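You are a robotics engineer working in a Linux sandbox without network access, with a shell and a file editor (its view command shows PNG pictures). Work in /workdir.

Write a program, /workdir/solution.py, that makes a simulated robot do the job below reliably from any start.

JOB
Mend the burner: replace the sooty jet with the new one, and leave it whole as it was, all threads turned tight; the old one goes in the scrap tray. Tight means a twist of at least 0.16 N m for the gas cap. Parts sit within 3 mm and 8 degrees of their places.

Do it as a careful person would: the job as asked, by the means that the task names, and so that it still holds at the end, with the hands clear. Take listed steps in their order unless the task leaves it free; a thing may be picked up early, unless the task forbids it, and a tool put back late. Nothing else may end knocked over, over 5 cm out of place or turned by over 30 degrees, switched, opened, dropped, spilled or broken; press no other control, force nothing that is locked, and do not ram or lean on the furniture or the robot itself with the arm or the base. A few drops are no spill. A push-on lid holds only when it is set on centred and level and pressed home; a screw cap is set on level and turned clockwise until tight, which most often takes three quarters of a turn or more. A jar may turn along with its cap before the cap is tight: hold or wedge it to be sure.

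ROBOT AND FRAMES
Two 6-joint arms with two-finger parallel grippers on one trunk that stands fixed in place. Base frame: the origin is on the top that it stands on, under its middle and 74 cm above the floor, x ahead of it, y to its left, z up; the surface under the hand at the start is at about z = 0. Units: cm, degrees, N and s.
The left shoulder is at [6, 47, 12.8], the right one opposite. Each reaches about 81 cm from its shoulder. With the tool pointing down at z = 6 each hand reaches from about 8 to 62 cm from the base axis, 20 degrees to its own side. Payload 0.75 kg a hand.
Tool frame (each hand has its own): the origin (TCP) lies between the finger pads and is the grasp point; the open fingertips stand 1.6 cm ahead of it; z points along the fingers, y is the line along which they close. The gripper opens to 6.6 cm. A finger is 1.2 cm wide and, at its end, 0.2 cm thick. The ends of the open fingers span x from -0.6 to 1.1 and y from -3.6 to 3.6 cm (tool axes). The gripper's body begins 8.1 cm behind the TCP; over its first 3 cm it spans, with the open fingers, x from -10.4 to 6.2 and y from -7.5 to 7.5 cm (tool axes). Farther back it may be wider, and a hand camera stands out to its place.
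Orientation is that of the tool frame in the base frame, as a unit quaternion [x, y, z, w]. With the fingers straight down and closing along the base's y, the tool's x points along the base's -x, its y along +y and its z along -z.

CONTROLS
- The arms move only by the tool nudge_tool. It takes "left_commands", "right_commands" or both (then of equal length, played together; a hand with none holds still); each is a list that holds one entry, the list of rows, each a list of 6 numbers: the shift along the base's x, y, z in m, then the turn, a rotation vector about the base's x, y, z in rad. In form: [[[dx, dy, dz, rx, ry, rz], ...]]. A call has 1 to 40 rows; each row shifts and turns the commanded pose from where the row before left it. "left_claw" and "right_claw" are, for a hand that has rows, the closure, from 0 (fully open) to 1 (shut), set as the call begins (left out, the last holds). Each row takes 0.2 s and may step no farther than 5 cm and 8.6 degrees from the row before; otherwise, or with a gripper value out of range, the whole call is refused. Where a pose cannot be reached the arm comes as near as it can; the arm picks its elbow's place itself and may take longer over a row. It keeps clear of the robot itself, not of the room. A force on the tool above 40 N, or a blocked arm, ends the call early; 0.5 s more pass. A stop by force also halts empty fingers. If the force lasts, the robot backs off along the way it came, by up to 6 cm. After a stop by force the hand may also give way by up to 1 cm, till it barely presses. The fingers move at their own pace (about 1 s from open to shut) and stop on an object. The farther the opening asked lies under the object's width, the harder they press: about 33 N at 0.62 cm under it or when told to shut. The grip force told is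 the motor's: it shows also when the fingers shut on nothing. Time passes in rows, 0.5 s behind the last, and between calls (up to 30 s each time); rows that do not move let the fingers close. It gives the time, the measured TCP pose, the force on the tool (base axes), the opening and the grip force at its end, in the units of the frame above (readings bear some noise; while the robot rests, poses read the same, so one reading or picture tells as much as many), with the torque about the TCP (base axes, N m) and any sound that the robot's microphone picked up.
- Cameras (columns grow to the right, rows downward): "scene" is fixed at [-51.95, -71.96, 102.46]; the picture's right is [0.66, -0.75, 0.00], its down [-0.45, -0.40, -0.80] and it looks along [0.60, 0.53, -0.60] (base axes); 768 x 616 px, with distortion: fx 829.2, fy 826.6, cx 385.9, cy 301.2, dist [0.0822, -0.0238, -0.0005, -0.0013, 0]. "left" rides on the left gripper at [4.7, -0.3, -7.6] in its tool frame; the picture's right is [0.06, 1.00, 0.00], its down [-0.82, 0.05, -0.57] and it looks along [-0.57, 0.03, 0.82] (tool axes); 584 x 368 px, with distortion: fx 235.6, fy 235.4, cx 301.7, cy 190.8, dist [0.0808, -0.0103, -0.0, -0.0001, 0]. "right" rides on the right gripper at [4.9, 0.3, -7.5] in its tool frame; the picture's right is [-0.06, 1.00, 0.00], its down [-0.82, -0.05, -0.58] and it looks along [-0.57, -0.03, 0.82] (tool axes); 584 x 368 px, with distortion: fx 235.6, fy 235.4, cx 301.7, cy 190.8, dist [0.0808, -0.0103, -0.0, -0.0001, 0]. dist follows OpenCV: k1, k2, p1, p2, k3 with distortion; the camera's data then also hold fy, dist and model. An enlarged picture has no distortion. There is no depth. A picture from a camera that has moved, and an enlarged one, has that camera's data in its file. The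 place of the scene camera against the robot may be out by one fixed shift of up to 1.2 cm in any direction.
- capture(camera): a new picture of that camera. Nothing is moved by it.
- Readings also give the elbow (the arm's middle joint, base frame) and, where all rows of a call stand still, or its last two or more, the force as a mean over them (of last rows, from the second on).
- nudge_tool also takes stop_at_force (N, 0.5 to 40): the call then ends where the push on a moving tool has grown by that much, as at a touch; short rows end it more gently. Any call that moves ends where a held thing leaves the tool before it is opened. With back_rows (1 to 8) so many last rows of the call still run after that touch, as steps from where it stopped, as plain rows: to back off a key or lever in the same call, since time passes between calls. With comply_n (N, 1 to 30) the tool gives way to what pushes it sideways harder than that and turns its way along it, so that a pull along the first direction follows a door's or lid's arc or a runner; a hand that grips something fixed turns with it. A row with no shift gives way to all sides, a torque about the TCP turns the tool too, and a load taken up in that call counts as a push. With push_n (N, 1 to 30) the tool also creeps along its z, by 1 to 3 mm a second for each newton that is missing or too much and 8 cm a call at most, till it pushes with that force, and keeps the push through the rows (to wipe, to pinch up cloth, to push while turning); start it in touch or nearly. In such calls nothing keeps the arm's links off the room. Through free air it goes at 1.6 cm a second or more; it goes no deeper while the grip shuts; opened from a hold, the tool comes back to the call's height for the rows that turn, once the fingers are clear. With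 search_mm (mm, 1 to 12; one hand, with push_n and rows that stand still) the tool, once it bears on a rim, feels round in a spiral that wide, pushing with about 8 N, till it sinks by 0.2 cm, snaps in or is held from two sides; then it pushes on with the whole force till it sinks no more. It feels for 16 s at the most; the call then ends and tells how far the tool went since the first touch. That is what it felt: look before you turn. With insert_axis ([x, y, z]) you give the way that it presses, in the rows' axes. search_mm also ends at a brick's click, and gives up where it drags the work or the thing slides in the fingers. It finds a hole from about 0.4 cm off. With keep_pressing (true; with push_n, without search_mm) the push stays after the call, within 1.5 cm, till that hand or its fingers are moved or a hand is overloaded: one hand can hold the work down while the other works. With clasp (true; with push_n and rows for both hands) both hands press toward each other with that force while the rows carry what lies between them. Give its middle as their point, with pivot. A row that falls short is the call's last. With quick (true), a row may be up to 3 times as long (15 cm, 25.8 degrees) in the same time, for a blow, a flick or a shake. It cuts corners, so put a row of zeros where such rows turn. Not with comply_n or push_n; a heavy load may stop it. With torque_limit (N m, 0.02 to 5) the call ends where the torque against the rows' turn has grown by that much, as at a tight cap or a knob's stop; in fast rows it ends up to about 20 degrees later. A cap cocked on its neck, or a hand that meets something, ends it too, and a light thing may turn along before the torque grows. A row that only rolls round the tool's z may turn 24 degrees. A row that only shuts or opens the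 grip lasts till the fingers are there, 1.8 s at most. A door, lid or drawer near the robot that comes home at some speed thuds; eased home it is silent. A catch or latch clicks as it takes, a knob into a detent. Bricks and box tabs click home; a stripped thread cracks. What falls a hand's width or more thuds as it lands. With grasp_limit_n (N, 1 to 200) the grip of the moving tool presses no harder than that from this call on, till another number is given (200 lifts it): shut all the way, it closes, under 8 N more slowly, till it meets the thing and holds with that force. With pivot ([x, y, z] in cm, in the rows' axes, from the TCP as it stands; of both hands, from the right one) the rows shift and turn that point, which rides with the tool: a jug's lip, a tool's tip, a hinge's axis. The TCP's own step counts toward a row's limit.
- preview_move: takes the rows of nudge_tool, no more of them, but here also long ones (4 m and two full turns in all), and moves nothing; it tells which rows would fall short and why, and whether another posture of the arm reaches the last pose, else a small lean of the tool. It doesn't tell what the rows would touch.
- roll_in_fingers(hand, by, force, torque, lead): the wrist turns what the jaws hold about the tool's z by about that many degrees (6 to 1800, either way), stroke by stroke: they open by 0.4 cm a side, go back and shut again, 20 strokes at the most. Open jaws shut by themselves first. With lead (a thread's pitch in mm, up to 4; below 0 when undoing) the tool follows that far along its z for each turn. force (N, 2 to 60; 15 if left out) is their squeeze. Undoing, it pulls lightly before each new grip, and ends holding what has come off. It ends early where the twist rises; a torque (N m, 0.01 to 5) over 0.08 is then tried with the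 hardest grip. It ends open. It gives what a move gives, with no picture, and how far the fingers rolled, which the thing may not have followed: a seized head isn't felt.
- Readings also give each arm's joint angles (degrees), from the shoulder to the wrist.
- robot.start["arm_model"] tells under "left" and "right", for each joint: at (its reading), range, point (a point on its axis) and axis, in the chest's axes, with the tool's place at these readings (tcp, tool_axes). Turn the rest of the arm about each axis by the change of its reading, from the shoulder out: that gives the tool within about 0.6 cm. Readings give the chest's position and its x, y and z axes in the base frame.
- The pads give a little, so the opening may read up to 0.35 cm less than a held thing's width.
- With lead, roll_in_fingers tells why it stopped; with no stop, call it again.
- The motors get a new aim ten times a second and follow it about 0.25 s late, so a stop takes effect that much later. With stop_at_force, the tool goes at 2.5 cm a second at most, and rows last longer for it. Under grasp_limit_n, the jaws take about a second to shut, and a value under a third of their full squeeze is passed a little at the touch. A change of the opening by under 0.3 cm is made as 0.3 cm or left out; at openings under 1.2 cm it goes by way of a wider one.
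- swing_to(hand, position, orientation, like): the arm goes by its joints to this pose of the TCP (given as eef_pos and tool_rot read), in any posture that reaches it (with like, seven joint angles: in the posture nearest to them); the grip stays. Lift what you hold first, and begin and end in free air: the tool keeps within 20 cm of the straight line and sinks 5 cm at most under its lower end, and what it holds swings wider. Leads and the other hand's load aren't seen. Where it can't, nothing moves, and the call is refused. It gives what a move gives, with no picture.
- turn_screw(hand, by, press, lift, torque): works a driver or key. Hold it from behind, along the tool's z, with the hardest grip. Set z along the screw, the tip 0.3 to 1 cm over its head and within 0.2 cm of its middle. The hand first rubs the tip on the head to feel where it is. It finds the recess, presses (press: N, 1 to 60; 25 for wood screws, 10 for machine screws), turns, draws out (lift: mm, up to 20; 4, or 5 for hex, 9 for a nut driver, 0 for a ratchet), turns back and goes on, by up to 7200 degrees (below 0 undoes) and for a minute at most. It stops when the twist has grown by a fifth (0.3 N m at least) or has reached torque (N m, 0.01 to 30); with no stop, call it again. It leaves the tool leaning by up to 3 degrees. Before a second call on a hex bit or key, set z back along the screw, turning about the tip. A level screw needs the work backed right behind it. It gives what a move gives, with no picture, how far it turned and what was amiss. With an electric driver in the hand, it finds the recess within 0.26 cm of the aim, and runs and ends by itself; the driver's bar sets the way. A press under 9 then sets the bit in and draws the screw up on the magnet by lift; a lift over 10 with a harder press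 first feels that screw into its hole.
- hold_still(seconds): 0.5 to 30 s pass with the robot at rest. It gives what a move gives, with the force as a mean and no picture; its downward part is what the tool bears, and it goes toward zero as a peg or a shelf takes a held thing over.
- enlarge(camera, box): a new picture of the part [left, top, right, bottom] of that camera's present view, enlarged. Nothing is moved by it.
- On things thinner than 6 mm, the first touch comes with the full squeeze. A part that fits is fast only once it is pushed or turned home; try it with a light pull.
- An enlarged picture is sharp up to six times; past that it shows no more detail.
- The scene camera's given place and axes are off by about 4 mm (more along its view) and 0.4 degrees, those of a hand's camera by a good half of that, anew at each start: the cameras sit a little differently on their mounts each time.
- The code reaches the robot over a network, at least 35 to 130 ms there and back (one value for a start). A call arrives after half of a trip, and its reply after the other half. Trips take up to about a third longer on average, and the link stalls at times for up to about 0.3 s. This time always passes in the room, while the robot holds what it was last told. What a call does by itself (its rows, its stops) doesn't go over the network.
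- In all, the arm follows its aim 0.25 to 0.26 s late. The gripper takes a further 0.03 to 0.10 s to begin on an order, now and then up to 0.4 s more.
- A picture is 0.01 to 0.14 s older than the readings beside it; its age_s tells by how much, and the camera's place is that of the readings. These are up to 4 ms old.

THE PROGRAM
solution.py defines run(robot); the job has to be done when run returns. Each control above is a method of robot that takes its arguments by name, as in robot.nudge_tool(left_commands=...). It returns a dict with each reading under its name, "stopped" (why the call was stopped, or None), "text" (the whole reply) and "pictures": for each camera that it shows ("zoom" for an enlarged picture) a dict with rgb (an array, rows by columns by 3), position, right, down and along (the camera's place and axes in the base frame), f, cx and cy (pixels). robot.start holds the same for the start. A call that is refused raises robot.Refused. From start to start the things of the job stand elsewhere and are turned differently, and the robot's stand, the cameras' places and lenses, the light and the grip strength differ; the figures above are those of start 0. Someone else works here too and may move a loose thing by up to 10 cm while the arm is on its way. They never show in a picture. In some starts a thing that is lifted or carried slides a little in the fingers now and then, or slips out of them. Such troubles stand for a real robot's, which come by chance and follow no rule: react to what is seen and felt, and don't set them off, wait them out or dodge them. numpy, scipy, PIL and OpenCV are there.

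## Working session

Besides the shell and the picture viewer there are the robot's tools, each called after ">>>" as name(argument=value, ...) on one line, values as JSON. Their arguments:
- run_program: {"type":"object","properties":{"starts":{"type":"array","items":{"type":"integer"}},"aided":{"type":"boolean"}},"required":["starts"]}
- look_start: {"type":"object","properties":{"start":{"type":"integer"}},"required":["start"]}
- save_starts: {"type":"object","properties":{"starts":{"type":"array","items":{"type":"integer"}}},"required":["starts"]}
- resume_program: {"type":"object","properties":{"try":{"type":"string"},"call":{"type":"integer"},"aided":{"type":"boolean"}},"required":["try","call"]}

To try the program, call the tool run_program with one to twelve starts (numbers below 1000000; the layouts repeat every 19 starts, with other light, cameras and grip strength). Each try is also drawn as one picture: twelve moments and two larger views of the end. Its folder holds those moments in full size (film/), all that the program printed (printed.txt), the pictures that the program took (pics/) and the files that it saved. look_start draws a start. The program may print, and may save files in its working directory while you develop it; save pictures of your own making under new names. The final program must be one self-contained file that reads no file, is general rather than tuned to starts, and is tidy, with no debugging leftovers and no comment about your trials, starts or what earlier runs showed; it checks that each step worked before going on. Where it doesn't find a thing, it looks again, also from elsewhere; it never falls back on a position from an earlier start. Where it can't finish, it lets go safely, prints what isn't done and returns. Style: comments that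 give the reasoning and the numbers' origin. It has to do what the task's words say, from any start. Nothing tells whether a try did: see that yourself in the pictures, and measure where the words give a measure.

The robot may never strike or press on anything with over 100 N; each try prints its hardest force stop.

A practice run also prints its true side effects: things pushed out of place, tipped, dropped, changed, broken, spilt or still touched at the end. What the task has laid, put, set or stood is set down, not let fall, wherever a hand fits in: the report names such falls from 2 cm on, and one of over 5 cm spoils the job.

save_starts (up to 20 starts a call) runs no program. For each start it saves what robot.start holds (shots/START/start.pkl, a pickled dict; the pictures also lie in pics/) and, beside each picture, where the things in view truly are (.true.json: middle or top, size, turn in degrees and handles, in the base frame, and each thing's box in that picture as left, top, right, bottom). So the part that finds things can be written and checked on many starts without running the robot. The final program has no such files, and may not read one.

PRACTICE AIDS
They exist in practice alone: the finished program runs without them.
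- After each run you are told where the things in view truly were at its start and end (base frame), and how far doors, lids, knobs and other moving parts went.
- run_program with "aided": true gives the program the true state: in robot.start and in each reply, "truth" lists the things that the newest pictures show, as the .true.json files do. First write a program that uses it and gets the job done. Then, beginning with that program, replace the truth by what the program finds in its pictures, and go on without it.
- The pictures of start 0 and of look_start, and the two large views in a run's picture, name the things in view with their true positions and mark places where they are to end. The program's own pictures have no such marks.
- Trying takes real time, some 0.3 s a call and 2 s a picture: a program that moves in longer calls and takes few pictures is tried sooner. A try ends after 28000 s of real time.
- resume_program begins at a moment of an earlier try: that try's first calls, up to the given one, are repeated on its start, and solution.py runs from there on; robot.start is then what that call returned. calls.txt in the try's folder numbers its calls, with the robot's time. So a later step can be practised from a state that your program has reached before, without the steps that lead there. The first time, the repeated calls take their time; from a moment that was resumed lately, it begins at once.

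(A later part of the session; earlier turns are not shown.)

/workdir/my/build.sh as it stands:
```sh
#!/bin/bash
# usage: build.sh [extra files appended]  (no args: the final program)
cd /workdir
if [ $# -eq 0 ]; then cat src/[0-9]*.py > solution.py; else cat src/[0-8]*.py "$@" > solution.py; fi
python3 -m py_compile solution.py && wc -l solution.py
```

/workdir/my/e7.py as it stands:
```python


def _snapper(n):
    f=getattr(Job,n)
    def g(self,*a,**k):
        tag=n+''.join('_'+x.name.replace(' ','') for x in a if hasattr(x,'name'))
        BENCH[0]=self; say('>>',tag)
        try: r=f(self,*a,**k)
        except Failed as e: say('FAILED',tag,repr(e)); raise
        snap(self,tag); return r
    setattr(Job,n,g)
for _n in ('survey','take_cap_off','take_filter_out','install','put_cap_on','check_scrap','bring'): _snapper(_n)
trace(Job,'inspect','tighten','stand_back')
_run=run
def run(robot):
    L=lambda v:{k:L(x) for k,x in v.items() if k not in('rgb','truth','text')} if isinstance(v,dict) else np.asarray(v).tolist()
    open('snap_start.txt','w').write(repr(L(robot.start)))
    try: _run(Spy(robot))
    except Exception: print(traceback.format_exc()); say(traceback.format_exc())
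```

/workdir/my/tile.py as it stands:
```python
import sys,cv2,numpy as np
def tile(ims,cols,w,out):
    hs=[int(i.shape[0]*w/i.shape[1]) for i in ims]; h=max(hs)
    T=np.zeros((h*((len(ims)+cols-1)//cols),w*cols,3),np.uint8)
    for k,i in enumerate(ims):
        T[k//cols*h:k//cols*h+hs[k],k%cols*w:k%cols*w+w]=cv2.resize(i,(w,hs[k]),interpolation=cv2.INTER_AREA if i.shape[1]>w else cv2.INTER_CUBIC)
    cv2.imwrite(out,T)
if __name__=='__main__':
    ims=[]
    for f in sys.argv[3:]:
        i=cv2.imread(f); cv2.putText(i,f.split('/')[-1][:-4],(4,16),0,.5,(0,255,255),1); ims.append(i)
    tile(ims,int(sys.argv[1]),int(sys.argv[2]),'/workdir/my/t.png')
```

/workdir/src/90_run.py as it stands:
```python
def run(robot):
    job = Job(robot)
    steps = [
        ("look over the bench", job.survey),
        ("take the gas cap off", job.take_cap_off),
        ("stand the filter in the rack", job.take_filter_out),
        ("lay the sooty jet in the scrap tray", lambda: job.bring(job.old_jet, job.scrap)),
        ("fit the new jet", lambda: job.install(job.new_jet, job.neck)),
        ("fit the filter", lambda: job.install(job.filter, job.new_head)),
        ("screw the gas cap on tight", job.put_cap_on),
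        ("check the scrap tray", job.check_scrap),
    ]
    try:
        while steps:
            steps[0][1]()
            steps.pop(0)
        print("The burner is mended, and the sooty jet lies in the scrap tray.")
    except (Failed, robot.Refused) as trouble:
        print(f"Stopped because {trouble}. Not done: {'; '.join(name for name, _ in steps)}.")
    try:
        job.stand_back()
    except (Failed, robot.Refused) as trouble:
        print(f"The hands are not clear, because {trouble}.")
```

```bash
cd /workdir
cat > my/sum.py <<'E'
import sys,re
for run in sys.argv[1:]:
    print('=====',run); L=open(run+'/log.txt').read().split('\n'); after=False; tight=False; tw=[]
    for l in L:
        m=re.search(r'fit\d+ (\w+) sup ([\d.]+)',l); show=False
        if 'SNAP survey' in l: after=True; print(l)
        if m and float(m[2])<.78 and (after or m[1] in('whole','fingers')): show=True; l=l[:l.find(' rot ')]
        if re.search(r'STOP|FAILED|find_again|STAGE|sound|heard|Trace|Error|hold_',l): show=True; l=re.sub(r'stopped in row|; the commanded pose is now the measured one|\(\w+ hand\)|\'insert_axis.*?\]','',l)
        if after and '> seek' in l: show=True
        if ' grasp ' in l and (float(re.search(r'spread ([\d.]+)',l)[1])<1.7): show=True
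        if '> tighten' in l: tight=True; tw=[]
        if tight and re.search(r'nudge . 2  F',l): tw.append(re.search(r'Tz (\S+)',l)[1])
        if tight and 'glide miss' in l: tight=False; print('   tighten Tz',*tw)
        if show: print(l[:190])
E
python3 my/sum.py runs/018_*
```

```text
===== runs/018_start1
  76.5 #46 SNAP survey
 196.8 #99   fit24 FILTER sup 0.69 at [ 27.12 -35.91   7.83] moved [0.14 0.08 0.03]
 196.8 #99   fit25 FILTER sup 0.69 at [ 27.12 -35.91   7.83] moved [0.14 0.07 0.04]
 196.8 #99   fit26 FILTER sup 0.69 at [ 27.12 -35.91   7.83] moved [0.14 0.08 0.03]
 242.9 #124   grasp right slant -80 spread 1.40 lean 1 side 0 [ 32.  29.  89.   5.  60. -66.] 
 301.3 #156   fit44 NEW_JET sup 0.69 at [26.7   2.13 12.88] moved [-0.15  0.01  0.07]
 305.5 #161   fit49 FILTER sup 0.77 at [26.79  2.4  18.84] moved [ 0.01  0.06 -0.3 ]
 309.7 #164   fit52 NEW_JET sup 0.71 at [26.68  2.19 13.07] moved [-0.12 -0.04  0.09]
 321.6 #176   fit59 FILTER sup 0.76 at [26.88  2.12 15.74] moved [ 0.03 -0.05 -0.2 ]
 334.6 #180   fit60 CAP sup 0.00 at [ 9.86 18.08  3.07] moved [0. 0. 0.]
 334.6 #180 > find_again gas cap
 334.6 #180 > seek gas cap
 382.0 #200     nudge l 2 {'push_n': 6, 'search_mm': 3, } F [ 2. -8.  5.] Tz 0.11 op 3.06 STOP  2 : it sank and bears again, or is held from two sides the left tool went since the first touc
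 383.4 #201     hold_ l 0 {'seconds': 0.8} F [ 2. -7.  5.] Tz 0.05 op 3.06 
 466.2 #230     nudge l 40 {'torque_limit': 0.1} F [-3.  6. -1.] Tz -0.19 op 3.07 STOP  29 : the torque grew by the amount asked
   tighten Tz 0.0 0.24 0.27 0.24 0.3 0.25 0.31 0.29 0.34 0.36 0.42
 503.2 #256 > seek scrap tray
===== runs/018_start10
  16.8 #15   fit6 fingers sup 0.75 at [24.78 23.64 29.6 ] moved [ 0.32  0.36 -0.04]
  86.0 #57 SNAP survey
 203.5 #109   fit33 FILTER sup 0.34 at [ 26.79 -35.77   7.86] moved [ 0.02 -0.05  0.01]
 203.5 #109   fit34 FILTER sup 0.29 at [ 26.87 -35.71   7.47] moved [ 0.1   0.01 -0.39]
 203.5 #109   fit35 FILTER sup 0.34 at [ 26.79 -35.77   7.86] moved [ 0.02 -0.05  0.01]
 252.0 #135   grasp right slant -60 spread 1.40 lean 21 side 0 [ 49.  57.  41.  19.  79. -78.] 
 314.8 #167   fit53 NEW_JET sup 0.75 at [27.03  2.12 12.89] moved [-0.18  0.    0.11]
 327.1 #172     nudge r 2 {'push_n': 6, 'search_mm': 3, } F [ 0. -2. -0.] Tz -0.01 op 1.42 STOP  2 : it sank and bears again, or is held from two sides the right tool went since the first to
 328.5 #173     hold_ r 0 {'seconds': 0.8} F [ 0. -1. -1.] Tz 0.0 op 1.42 
 335.9 #182   fit60 FILTER sup 0.77 at [27.16  2.09 15.75] moved [ 0.03 -0.03 -0.02]
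 465.1 #230     nudge l 40 {'torque_limit': 0.1} F [ 4. -7.  3.] Tz -0.19 op 3.07 STOP  28 : the torque grew by the amount asked
   tighten Tz 0.21 0.18 0.22 0.23 0.25 0.27 0.28 0.29 0.25 0.29 0.29 0.35 0.31 0.29 0.34 0.37
 504.6 #259 > seek scrap tray
===== runs/018_start2
  12.8 #12   fit4 fingers sup 0.57 at [23.25 14.56 30.38] moved [ 0.04 -0.11  0.12]
  40.0 #27   fit10 fingers sup 0.68 at [ 25.84 -38.19  27.05] moved [-0.1   0.03  0.08]
  79.4 #52 SNAP survey
 158.3 #85     nudge r 9  F [-2. -4. -2.] Tz 0.03 op 0.0 STOP  9 : the held thing left the tool
 159.6 #86     hold_ r 0 {'seconds': 0.8} F [-1. -5. -3.] Tz 0.0 op 0.0 
 159.6 #86 > find_again gas cap
 223.1 #124   fit35 FILTER sup 0.76 at [ 22.07 -35.71   4.69] moved [-0.01 -0.05 -0.03]
 261.6 #142   grasp right slant -70 spread 0.65 lean 31 side -30 [ 27.  12. 124.   3.  73. 115.] 
 270.7 #146   fit41 NEW_JET sup 0.60 at [ 25.15 -36.89   0.56] moved [ 0.15  0.16 -0.  ]
 270.7 #146 > find_again new jet
 270.7 #146 > seek new jet
 273.7 #150   grasp right slant -80 spread 0.65 lean 30 side -30 [ 21.  10. 127.  10.  70. 108.] 
 278.2 #153   fit43 NEW_JET sup 0.63 at [ 25.16 -36.93   0.57] moved [0.12 0.14 0.03]
 418.7 #238   fit77 CAP sup 0.51 at [22.23 -7.54 21.28] moved [0.03 0.04 0.04]
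 446.9 #245     nudge r 2 {'push_n': 6, 'search_mm': 3, } F [-1. -4. -3.] Tz 0.01 op 3.04 STOP  2 : it sank and bears again, or is held from two sides the right tool went since the first tou
 448.3 #246     hold_ r 0 {'seconds': 0.8} F [-1. -4. -2.] Tz 0.04 op 3.04 
 527.8 #275     nudge r 40 {'torque_limit': 0.1} F [-1. -2.  0.] Tz -0.25 op 3.15 STOP  27 : the torque grew by the amount asked
   tighten Tz 0.15 0.22 0.27 0.24 0.16 0.13 0.05 0.06 0.11 0.12 0.23 0.22 0.28 0.29 0.23 0.23 0.25 0.24 0.27 0.31 0.31 0.31 0.32 0.32 0.35 0.32 0.4
 574.7 #315 > seek scrap tray
===== runs/018_start3
  80.5 #50 SNAP survey
 204.0 #103   fit26 FILTER sup 0.61 at [ 22.38 -36.58   7.75] moved [-0.09 -0.06 -0.01]
 204.0 #103   fit27 FILTER sup 0.67 at [ 22.59 -36.52   7.78] moved [0.12 0.   0.02]
 204.0 #103   fit28 FILTER sup 0.61 at [ 22.38 -36.58   7.75] moved [-0.09 -0.06 -0.01]
 247.8 #126   grasp left slant -70 spread 1.40 lean 11 side 0 [-78.  47.  58.  -2.  67.  19.] 
 289.2 #140     nudge l 2 {'push_n': 6, 'search_mm': 3, } F [-4.  2. -1.] Tz 0.4 op 1.75 STOP  2 : it sank and bears again, or is held from two sides the left tool went since the first touch
 290.7 #141     hold_ l 0 {'seconds': 0.8} F [-3.  2. -0.] Tz 0.29 op 1.75 
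 463.3 #219     nudge l 40 {'torque_limit': 0.1} F [ 3. -6.  3.] Tz -0.19 op 3.08 STOP  37 : the torque grew by the amount asked
   tighten Tz 0.25 0.25 0.26 0.3 0.32 0.33 0.36 0.34 0.34 0.29 0.35 0.37 0.4
 509.0 #248 > seek scrap tray
```

View /workdir/runs/018_start2/film.png

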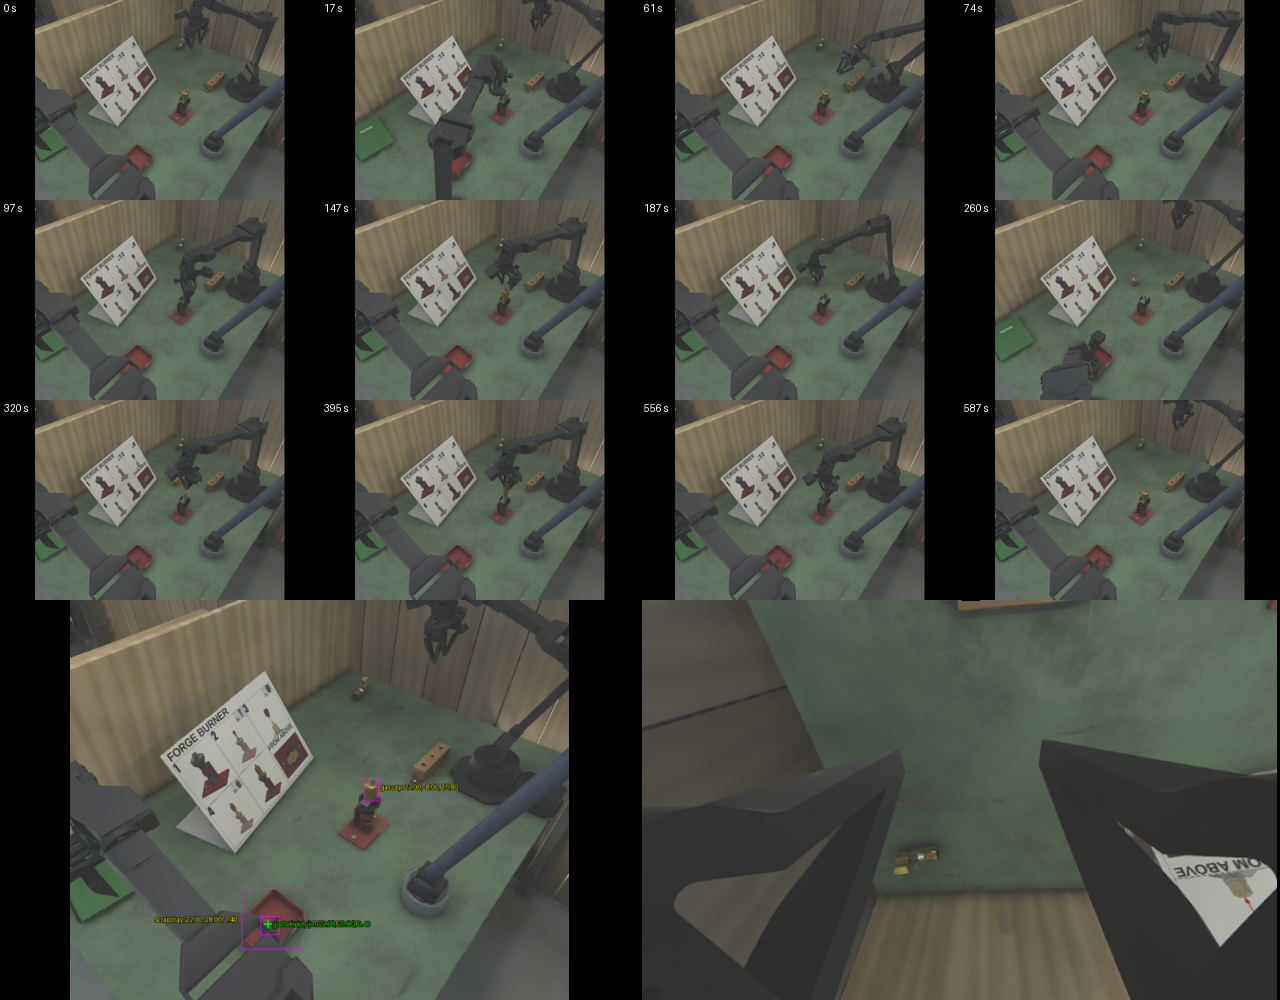

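```bash
cd /workdir; ls runs/018_start2/pics | grep -c true; sed -n '/#84 /,/#100 /p' runs/018_start2/log.txt | cut -c1-170 | grep -v "travel miss"; echo; sed -n '/#236 /,/#280 /p' runs/018_start2/log.txt | cut -c1-190 | grep -v "travel miss"
```

```text
0
 155.5 #84     nudge r 8  F [ -3.  -7. -10.] Tz -0.03 op 3.08 
 155.5 #84   glide miss [-0.03 -0.05 -0.28 -0.31  0.06  0.15]
 158.3 #85     nudge r 9  F [-2. -4. -2.] Tz 0.03 op 0.0 STOP stopped in row 9 (right hand): the held thing left the tool; the commanded pose is now the measured one
 159.6 #86     hold_ r 0 {'seconds': 0.8} F [-1. -5. -3.] Tz 0.0 op 0.0 
 159.6 #86 > find_again gas cap
 161.2 #87     nudge r 5  F [ -1.  -0. -10.] Tz -0.06 op 0.0 
 161.2 #88   fit22 BURNER sup 0.90 at [21.92 -7.73 13.96] moved [-0.05 -0.01  0.08] rot [-0.  -0.1  0. ] z [-0.  0.  1.] 0.1s
 161.2 #89   fit23 CAP sup 0.99 at [21.95 -7.75 16.35] moved [-0.01 -0.03 -0.01] rot [0.1 0.  1. ] z [ 0. -0.  1.] 0.1s
 161.2 #89 > pick gas cap
 161.2 #89   grasp right slant -0 spread 1.80 lean 0 side 0 [69. 13. 84. -2. 82. -7.] 
 166.1 #90     nudge r 6  F [-0. -2.  3.] Tz 0.03 op 0.0 
 167.7 #91     nudge r 2 {'right_claw': 0.24} F [0. 1. 4.] Tz -0.01 op 5.02 
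 167.7 #92   fit24 BURNER sup 0.93 at [21.93 -7.75 13.92] moved [-0.03 -0.03  0.04] rot [ 0. -0.  0.] z [-0. -0.  1.] 0.1s
 167.7 #93   fit25 CAP sup 1.00 at [21.95 -7.74 16.38] moved [-0.    0.02  0.03] rot [-0.  -0.   1.5] z [ 0. -0.  1.] 0.1s
 171.4 #94     nudge r 14  F [1. 4. 8.] Tz -0.08 op 5.02 
 175.6 #95     nudge r 18  F [1. 3. 7.] Tz 0.03 op 5.02 
 175.6 #95   home_in 0.12 [-0.14  0.06  0.13] [-0.1  -0.01 -0.06] rot [ 0.2 -0.2  0.1]
 176.9 #96     nudge r 2 {'right_claw': 1.0} F [ 3.  7. 12.] Tz 0.02 op 3.04 
 179.1 #97     nudge r 8  F [ -2.  -4. -10.] Tz -0.01 op 3.04 
 179.1 #97   glide miss [-0.1   0.   -0.29 -0.61  0.22  0.09]
 181.4 #98     nudge r 9  F [ -6. -17. -10.] Tz 0.04 op 3.04 
 181.4 #98   glide miss [ 0.08  0.02 -0.08 -0.29  0.03  0.05]
 181.4 #98 > put right
 184.5 #99     nudge r 12  F [2. 3. 5.] Tz 0.0 op 3.04 
 184.5 #100   fit26 CAP sup 0.98 at [ 39.92 -23.95   5.42] moved [ 0.05  0.04 -0.01] rot [ 0.7 -0.6  1.8] z [-0.01 -0.01  1.  ] 0.1s

 418.7 #236     nudge r 3  F [3. 5. 6.] Tz -0.03 op 3.04 
 418.7 #237   fit76 BURNER sup 0.94 at [21.93 -7.74 13.93] moved [-0.03 -0.02  0.05] rot [ 0. -0.  0.] z [-0. -0.  1.] 0.2s
 418.7 #238   fit77 CAP sup 0.51 at [22.23 -7.54 21.28] moved [0.03 0.04 0.04] rot [  0.6   0.6 -12. ] z [0.02 0.01 1.  ] 0.1s
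 418.7 #238   fit78 CAP sup 0.87 at [22.2  -7.6  21.39] moved [ 0.   -0.03  0.14] rot [ 1.2  0.7 -4.3] z [0.02 0.   1.  ] 0.3s
 418.7 #238 > insert right
 422.2 #239     nudge r 11  F [ 7. 20.  4.] Tz -0.08 op 3.04 
 425.1 #240     nudge r 12  F [ 7. 20.  4.] Tz 0.0 op 3.04 
 427.9 #241     nudge r 11  F [ 7. 20.  6.] Tz -0.07 op 3.04 
 430.7 #242     nudge r 11  F [ 8. 20.  5.] Tz 0.0 op 3.04 
 433.5 #243     nudge r 11  F [ 7. 20.  6.] Tz -0.1 op 3.04 
 433.5 #243   home_in 0.08 [ 0.08  0.04 -1.43] [ 0.11  0.13 -0.5 ] [ 0.01 -0.09 -0.23] [ 0.19  0.   -0.08] [-0.11 -0.05 -0.25] rot [-0.1  0.3  0.1]
 436.6 #244     nudge r 13  F [ 0.  2. 16.] Tz -0.01 op 3.04 
 436.6 #244   glide miss [ 0.08 -0.07  0.57  0.76 -0.36 -0.12]
 446.9 #245     nudge r 2 {'push_n': 6, 'search_mm': 3, 'insert_axis': [0, 0, -1]} F [-1. -4. -3.] Tz 0.01 op 3.04 STOP stopped in row 2 (right hand): it sank and bears again, or is held fro
 448.3 #246     hold_ r 0 {'seconds': 0.8} F [-1. -4. -2.] Tz 0.04 op 3.04 
 449.5 #247     nudge r 2 {'right_claw': 0.24} F [-0. -1. -1.] Tz 0.0 op 5.05 
 451.4 #248     nudge r 7  F [  0.   0. -10.] Tz 0.01 op 5.05 
 451.4 #248   glide miss [-0.05 -0.01 -0.28 -0.16  0.04  0.07]
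 451.4 #249   fit79 BURNER sup 0.92 at [21.95 -7.73 13.87] moved [-0.01 -0.   -0.01] rot [0. 0. 0.] z [ 0. -0.  1.] 0.2s
 451.4 #250   fit80 CAP sup 0.99 at [21.94 -7.73 16.35] moved [-0.02 -0.   -0.  ] rot [ 0.1 -0.1  1.6] z [-0. -0.  1.] 0.1s
 451.4 #250 SNAP bring_gascap
 451.4 #250 > inspect gas cap
 454.3 #251     nudge r 9  F [ 5. 11.  7.] Tz -0.12 op 5.05 
 454.3 #252   fit81 BURNER sup 0.93 at [21.92 -7.73 13.73] moved [-0.04 -0.01 -0.15] rot [0. 0. 0.] z [ 0. -0.  1.] 0.1s
 454.3 #253   fit82 CAP sup 0.95 at [21.93 -7.76 16.44] moved [-0.01 -0.03  0.09] rot [-0.   0.1 -1.6] z [-0. -0.  1.] 0.1s
 454.3 #253 SNAP install_gascap
 454.3 #253 > turn_cap
 454.3 #253 > over_cap
 460.6 #254     nudge r 26  F [ -6. -17.  -9.] Tz -0.02 op 5.05 
 461.7 #255     nudge r 2 {'right_claw': 0.0} F [ -6. -15.  -8.] Tz -0.01 op 6.54 
 461.7 #256   fit83 BURNER sup 0.95 at [21.96 -7.66 13.92] moved [-0.    0.06  0.04] rot [ 0.1 -0.2  0.1] z [-0. -0.  1.] 0.2s
 464.9 #257     nudge r 12  F [1. 3. 7.] Tz -0.08 op 6.54 
 464.9 #257   home_in 0.08 [-0.02  0.04  0.03] rot [ 0.4 -0.1 -0.3]
 467.3 #258     nudge r 2 {'right_claw': 1.0, 'grasp_limit_n': 16} F [-2. -6. -0.] Tz 0.07 op 3.08 
 471.1 #259     nudge r 16 {'torque_limit': 0.1} F [-6. -9. -1.] Tz 0.1 op 3.08 
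 472.4 #260     nudge r 2 {'right_claw': 0.21} F [-3. -7. -0.] Tz 0.03 op 5.28 
 476.2 #261     nudge r 16  F [ -5. -12.  -4.] Tz -0.04 op 5.28 
 478.1 #262     nudge r 2 {'right_claw': 1.0, 'grasp_limit_n': 16} F [-5. -9. -1.] Tz 0.0 op 3.15 
 484.3 #263     nudge r 16 {'torque_limit': 0.1} F [0. 6. 7.] Tz 0.0 op 3.15 
 485.5 #264     nudge r 2 {'right_claw': 0.21} F [-2. -5. -0.] Tz 0.06 op 5.24 
 489.2 #265     nudge r 16  F [1. 1. 2.] Tz -0.06 op 5.24 
 491.2 #266     nudge r 2 {'right_claw': 1.0, 'grasp_limit_n': 16} F [-2. -3.  2.] Tz -0.04 op 3.15 
 496.6 #267     nudge r 16 {'torque_limit': 0.1} F [2. 3. 4.] Tz 0.05 op 3.12 
 497.8 #268     nudge r 2 {'right_claw': 0.21} F [-3. -7. -1.] Tz 0.06 op 5.21 
 501.6 #269     nudge r 16  F [-1. -1.  2.] Tz -0.01 op 5.21 
 503.5 #270     nudge r 2 {'right_claw': 1.0, 'grasp_limit_n': 16} F [-2. -2.  2.] Tz 0.0 op 3.12 
 509.6 #271     nudge r 16 {'torque_limit': 0.1} F [-4. -9.  0.] Tz 0.08 op 3.08 
 511.0 #272     nudge r 2 {'right_claw': 0.21} F [-0.  2.  4.] Tz 0.03 op 5.28 
 514.8 #273     nudge r 16  F [ 1. -2.  2.] Tz -0.07 op 5.28 
 516.7 #274     nudge r 2 {'right_claw': 1.0, 'grasp_limit_n': 16} F [-2. -6.  0.] Tz -0.02 op 3.15 
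 527.8 #275     nudge r 40 {'torque_limit': 0.1} F [-1. -2.  0.] Tz -0.25 op 3.15 STOP stopped in row 27 (right hand): the torque grew by the amount asked; the commanded pose is now the meas
 528.9 #276     nudge r 2 {'right_claw': 0.21} F [ 0. -2. -1.] Tz -0.07 op 5.28 
 530.9 #277     nudge r 7  F [-0. -0. -9.] Tz -0.01 op 5.28 
 530.9 #277   glide miss [-0.03 -0.02 -0.28 -0.32 -0.09  0.73]
 530.9 #277 > inspect gas cap
 533.1 #278     nudge r 8  F [ 5. 12.  6.] Tz 0.16 op 5.28 
 533.1 #279   fit84 BURNER sup 0.94 at [21.95 -7.73 13.79] moved [-0.01 -0.   -0.09] rot [-0.  0.  0.] z [0. 0. 1.] 0.1s
 533.1 #280   fit85 CAP sup 0.95 at [21.95 -7.8  15.86] moved [ 0.01 -0.04  0.01] rot [ 0.1  0.2 -0.5] z [ 0. -0.  1.] 0.1s
```

```bash
cd /workdir; python3 my/tile.py 3 500 runs/018_start10/fit033a* runs/018_start3/fit026a* runs/018_start1/fit044a* runs/018_start1/fit052a* runs/018_start2/fit041a* runs/018_start2/fit077a* runs/018_start2/fit004a* runs/018_start2/fit010a* runs/018_start10/fit006a*
```

```text
(no output)
```

View /workdir/my/t.png

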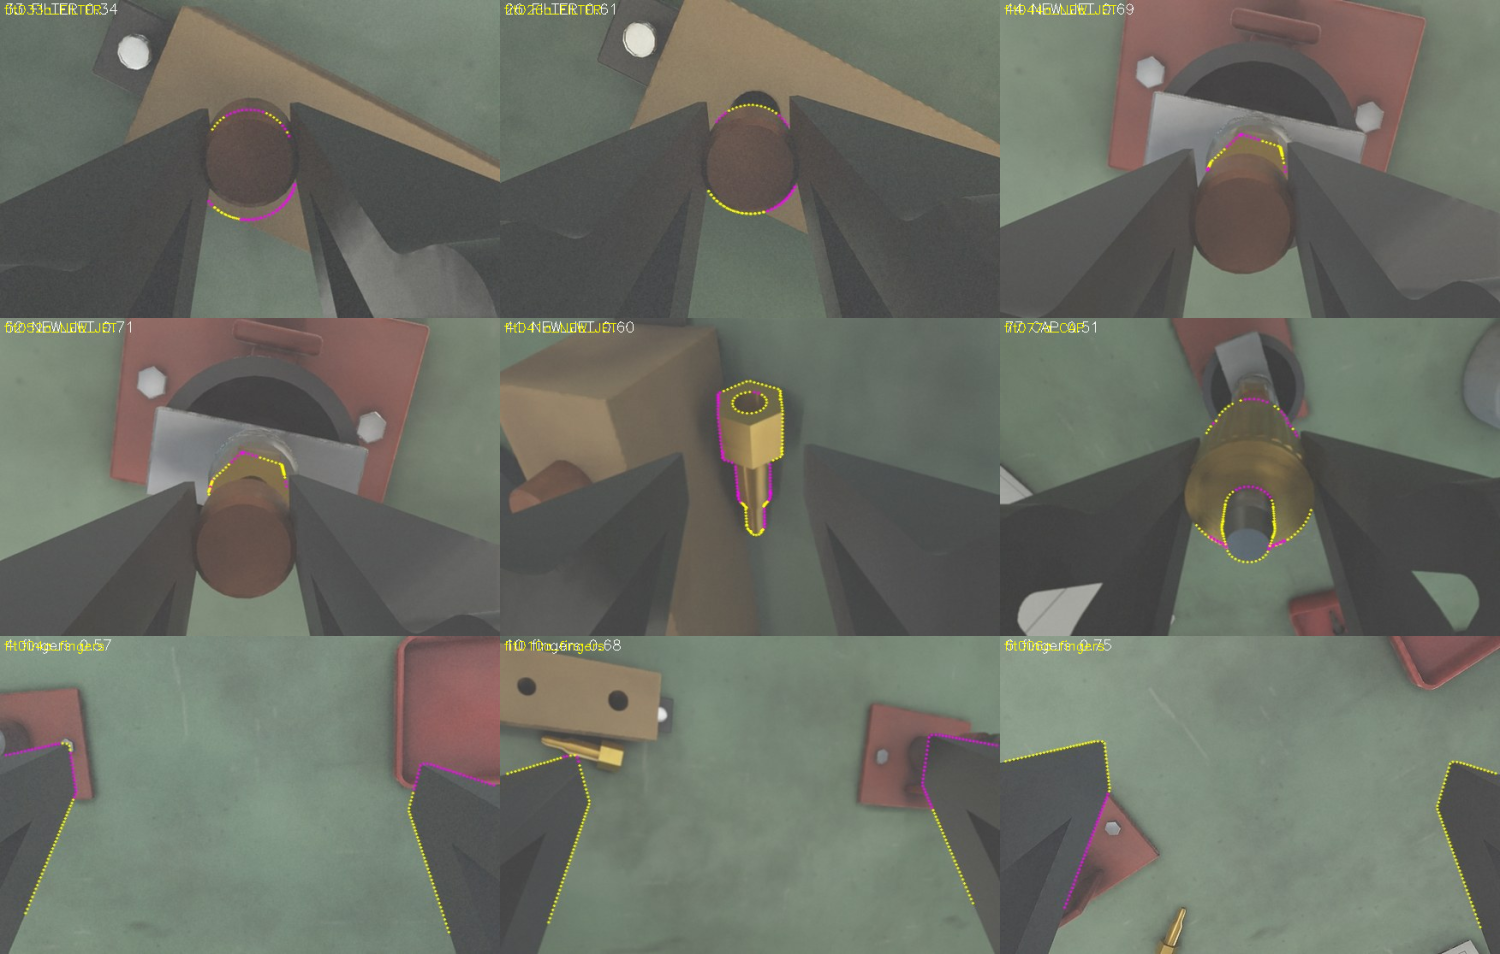

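```bash
cd /workdir; sed -n '/#218 /,/#239 /p' runs/018_start2/log.txt | cut -c1-170; grep -h "home_in" runs/018_*/log.txt | cut -c1-200 | awk '{$1="";$2="";print}' | head -70
```

```text
 366.2 #218   fit72 FILTER sup 0.84 at [21.94 -7.81 15.79] moved [-0.03 -0.01  0.01] rot [ 0.1  0.2 -0.7] z [-0. -0.  1.] 0.2s
 366.2 #218 SNAP install_gasfilter
 366.2 #218 >> put_cap_on
 366.2 #218 >> install_gascap
 366.2 #218 >> bring_gascap
 366.2 #218 > pick gas cap
 366.2 #218   grasp right slant -0 spread 1.80 lean 0 side 0 [ 35.  19. 103.  -3.  57.  -2.] 
 370.7 #219     nudge r 12  F [-13.  -8.  -2.] Tz 0.0 op 3.42 
 370.7 #219   travel miss [-0.17 -0.05 -0.23  0.05  0.22 -0.  ]
 371.9 #220     nudge r 2 {'right_claw': 0.24} F [-13.  -8.  -2.] Tz -0.01 op 5.02 
 371.9 #221   fit73 CAP sup 0.99 at [ 40.06 -24.11   3.12] moved [-0.03 -0.    0.01] rot [0.1 0.  2.4] z [ 0.   -0.01  1.  ] 0.1s
 374.8 #222     nudge r 11  F [3. 2. 7.] Tz -0.08 op 5.02 
 374.8 #222   home_in 0.12 [ 0.03 -0.08  0.06] rot [-0.  -0.  -0.2]
 376.2 #223     nudge r 2 {'right_claw': 1.0} F [ 6.  6. 11.] Tz -0.02 op 3.12 
 378.6 #224     nudge r 9  F [  0.  -0. -12.] Tz 0.03 op 3.08 
 378.6 #224   glide miss [-0.08 -0.21 -0.51 -0.66  0.52  0.2 ]
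 380.1 #225     nudge r 5  F [ -1.  -0. -12.] Tz 0.01 op 3.08 
 380.1 #225   glide miss [-0.03 -0.2  -0.52 -0.74  0.63  0.22]
 380.1 #225 > put right
 383.3 #226     nudge r 13  F [ -4. -12.  -6.] Tz 0.06 op 3.08 
 383.3 #226   travel miss [-0.02  0.07 -0.27  0.11 -0.18 -0.01]
 383.3 #227   fit74 BURNER sup 0.94 at [21.92 -7.76 13.91] moved [-0.04 -0.04  0.03] rot [ 0. -0.  0.] z [-0. -0.  1.] 0.2s
 383.3 #228   fit75 CAP sup 0.97 at [22.12 -7.7  22.05] moved [ 0.03  0.03 -0.02] rot [ 0.2 -0.1  2.4] z [-0. -0.  1.] 0.1s
 383.3 #228 > insert right
 386.6 #229     nudge r 11  F [ 6. 21.  4.] Tz -0.08 op 3.08 
 389.4 #230     nudge r 11  F [ 8. 20.  5.] Tz -0.02 op 3.08 
 392.1 #231     nudge r 11  F [ 8. 21.  4.] Tz -0.06 op 3.08 
 394.9 #232     nudge r 11  F [ 7. 21.  6.] Tz -0.07 op 3.08 
 394.9 #232   home_in 0.08 [ 0.13 -0.   -0.2 ] [-0.15 -0.03 -0.17] [-0.06 -0.06 -0.11] [-0.03 -0.05 -0.02] rot [ 0.  -0.   0.1]
 398.0 #233     nudge r 13  F [ 5.  7. 18.] Tz -0.05 op 3.08 
 398.0 #233   glide miss [ 0.21  0.02  0.66  0.67 -0.56 -0.19]
 414.9 #234     nudge r 2 {'push_n': 6, 'search_mm': 3, 'insert_axis': [0, 0, -1]} F [ -6. -16.   5.] Tz 0.08 op 3.04  the right tool went since the first touch: [-0.15, 
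 417.5 #235     nudge r 10  F [ -7. -18. -10.] Tz 0.0 op 3.04 
 417.5 #235   glide miss [ 0.14  0.24 -1.36 -1.22  0.61 -0.34]
 418.7 #236     nudge r 3  F [3. 5. 6.] Tz -0.03 op 3.04 
 418.7 #236   travel miss [ 0.14  0.29 -1.11 -1.22  0.61 -0.19]
 418.7 #237   fit76 BURNER sup 0.94 at [21.93 -7.74 13.93] moved [-0.03 -0.02  0.05] rot [ 0. -0.  0.] z [-0. -0.  1.] 0.2s
 418.7 #238   fit77 CAP sup 0.51 at [22.23 -7.54 21.28] moved [0.03 0.04 0.04] rot [  0.6   0.6 -12. ] z [0.02 0.01 1.  ] 0.1s
 418.7 #238   fit78 CAP sup 0.87 at [22.2  -7.6  21.39] moved [ 0.   -0.03  0.14] rot [ 1.2  0.7 -4.3] z [0.02 0.   1.  ] 0.3s
 418.7 #238 > insert right
 422.2 #239     nudge r 11  F [ 7. 20.  4.] Tz -0.08 op 3.04 
  home_in 0.08 [ 0. -0.01 -0.15] [-0.04 0.03 -0.02] rot [-0. -0.2 -0.1]
  home_in 0.12 [ 0.01 -0.1 0.07] rot [-0. -0.1 0.2]
  home_in 0.3 [-0.05 -0.03 0.14] rot [0.1 0.2 0. ]
  home_in 0.12 [ 0.01 -0.02 0.01] rot [-0.2 0. 0.1]
  home_in 0.08 [ 0.05 -0.09 0.04] [ 0.01 -0.05 -0.01] rot [-0.1 -0.1 -0.2]
  home_in 0.12 [ 0.06 -0.06 -0.16] [0.01 0.05 0.03] rot [ 0.1 -0.2 -0. ]
  home_in 0.3 [-0.08 -0.03 0.09] rot [-0.2 -0. -0.1]
  home_in 0.12 [ 0.01 -0.1 -0.05] rot [ 0.1 -0. -0. ]
  home_in 0.08 [0.07 0.02 0.04] rot [0.1 0.1 0.1]
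  home_in 0.12 [-0.05 -0.11 0.12] [-0. 0.01 0.01] rot [ 0.3 -0. 0.1]
  home_in 0.08 [ 0.01 0.04 -0.12] rot [-0.1 -0. 0. ]
  home_in 0.12 [ 0.07 0.05 -0.08] rot [ 0.2 0.4 -0.2]
  home_in 0.08 [-0.08 -0.09 -0.22] [-0.01 0.06 -0.14] [-0.08 -0.02 -0.18] [-0.05 -0.06 -0.04] rot [-0.2 0.2 0.1]
  home_in 0.08 [ 0.01 -0.01 -0.04] rot [ 0. -0. 0.2]
  home_in 0.08 [ 0.06 -0.04 -0.22] [-0.06 -0.1 -0.09] [0.08 0.04 0.02] [-0.03 -0.01 0.03] rot [ 0.1 0.2 -0. ]
  home_in 0.08 [-0.07 -0.02 -0.12] rot [ 0.1 0. -0.1]
  home_in 0.12 [ 0.1 -0.02 0.12] rot [ 0.1 0.1 -0.2]
  home_in 0.3 [-0.04 0.02 0.06] rot [-0.1 0.1 0.1]
  home_in 0.12 [-0.05 -0.06 -0.13] rot [-0.1 -0. 0.1]
  home_in 0.08 [0.13 0.01 0.06] [-0.1 -0.12 -0.02] [-0.04 -0.11 -0.06] [ 0.03 -0.02 -0.02] rot [ 0.1 -0. 0. ]
  home_in 0.12 [-0. -0.07 -0.03] rot [0. 0.2 0.2]
  home_in 0.3 [-0.02 0.03 0.04] rot [-0. 0.3 -0.3]
  home_in 0.12 [-0.12 0.01 -0.12] rot [-0.2 0.3 0.1]
  home_in 0.08 [ 0.08 -0.03 0.01] [-0.04 -0.01 0.03] rot [0. 0.2 0.2]
  home_in 0.12 [-0.03 -0.05 0.06] rot [-0. -0. 0.]
  home_in 0.08 [ 0. 0.13 -0.26] [ 0.04 -0. 0.02] rot [-0.1 0. -0.1]
  home_in 0.12 [ 0. -0.01 0.07] rot [-0.2 -0. 0. ]
  home_in 0.08 [-0.02 -0.05 -0.19] [ 0.06 -0.06 -0.11] [-0.09 -0. 0.01] [ 0.08 -0.04 -0.03] [-0.03 0.02 -0.06] rot [0.1 0. 0.1]
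  home_in 0.08 [-0.06 -0.11 0.08] [-0.01 0.12 0.13] [-0.03 -0.04 0. ] rot [-0.1 -0.1 0.1]
  home_in 0.08 [-0.08 -0.05 0.25] [0.03 0.01 0.02] rot [0.1 0.1 0. ]
  home_in 0.08 [ 0.02 0.06 -0.03] rot [ 0.2 -0.1 -0. ]
  home_in 0.12 [-0.03 -0.05 0. ] rot [-0.1 -0.1 0. ]
  home_in 0.12 [-0.14 0.06 0.13] [-0.1 -0.01 -0.06] rot [ 0.2 -0.2 0.1]
  home_in 0.3 [-0.1 -0.04 -0.08] rot [-0.1 0.3 0. ]
  home_in 0.12 [0.11 0.08 0.2 ] [ 0.01 -0.1 0. ] rot [-0.1 -0. 0. ]
  home_in 0.08 [-0.07 0.02 -0.04] rot [ 0.1 -0.1 -0. ]
  home_in 0.12 [ 0.1 -0.16 -0.01] [-0.09 -0.08 -0.1 ] rot [ 0.1 -0. -0.2]
  home_in 0.3 [-0.07 0.07 0.11] rot [-0.2 -0.1 0.1]
  home_in 0.12 [ 0.11 -0.06 0.11] rot [-0.1 -0.1 -0.2]
  home_in 0.08 [0.03 0.01 0.03] rot [-0.2 0.1 0.1]
  home_in 0.12 [-0.01 0.01 0.05] rot [ 0.1 -0.3 0.3]
  home_in 0.08 [ 0.02 0.07 -0.02] rot [-0.1 0.3 -0.3]
  home_in 0.12 [ 0.17 -0.06 0.2 ] [-0.18 -0.01 -0.08] [0.02 0.03 0.03] rot [ 0.1 -0.2 0. ]
  home_in 0.08 [-0.06 0.02 -0.04] rot [-0.2 0. 0.2]
  home_in 0.12 [ 0.03 -0.08 0.06] rot [-0. -0. -0.2]
  home_in 0.08 [ 0.13 -0. -0.2 ] [-0.15 -0.03 -0.17] [-0.06 -0.06 -0.11] [-0.03 -0.05 -0.02] rot [ 0. -0. 0.1]
  home_in 0.08 [ 0.08 0.04 -1.43] [ 0.11 0.13 -0.5 ] [ 0.01 -0.09 -0.23] [ 0.19 0. -0.08] [-0.11 -0.05 -0.25] rot [-0.1 0.3 0.1]
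  home_in 0.08 [-0.02 0.04 0.03] rot [ 0.4 -0.1 -0.3]
  home_in 0.08 [ 0.2 -0. -0.08] [-0.01 0.02 0.03] rot [0. 0. 0.1]
  home_in 0.08 [ 0.05 -0.12 -0.22] [-0.01 -0.03 -0.02] rot [0.1 0. 0.1]
  home_in 0.12 [-0.08 -0.03 0.13] rot [-0. 0.1 -0.1]
  home_in 0.3 [ 0.04 -0. -0.04] rot [ 0.2 -0.1 -0.2]
  home_in 0.12 [ 0.04 -0.08 -0.14] rot [-0.5 0.2 -0. ]
  home_in 0.08 [-0.01 0.01 0.1 ] rot [-0. 0.1 0.1]
  home_in 0.12 [ 0.01 0.08 -0. ] rot [ 0.4 0.4 -0. ]
  home_in 0.3 [ 0.06 -0.05 0.07] rot [ 0.1 0.2 -0.2]
  home_in 0.12 [-0.09 0.16 -0.26] [-0.02 -0.03 0.08] rot [-0.3 -0.1 -0.1]
  home_in 0.08 [ 0.06 -0. 0.09] rot [ 0.3 -0. 0.2]
  home_in 0.12 [ 0.07 -0.03 -0.07] rot [-0. 0. -0.1]
  home_in 0.08 [ 0.03 0.07 -0.16] [ 0.1 -0.05 0.04] [-0.01 0.02 0.1 ] rot [ 0.2 -0.1 -0.1]
  home_in 0.12 [ 0.07 -0.01 0.06] rot [0.1 0.1 0.2]
  home_in 0.08 [-0.01 -0.1 -0.26] [ 0.03 0.01 -0.13] rot [ 0.3 0.1 -0.1]
  home_in 0.08 [-0.04 -0.06 0.29] [ 0.05 0.05 -0.15] [ 0.05 0.03 -0.07] rot [ 0.2 0.2 -0.1]
  home_in 0.08 [ 0.02 -0.12 0.13] [ 0.01 0. -0.24] [ 0.06 0.01 -0.17] [ 0.01 0.08 -0.14] [-0.01 -0. 0.07] rot [-0.1 -0.1 0.1]
```

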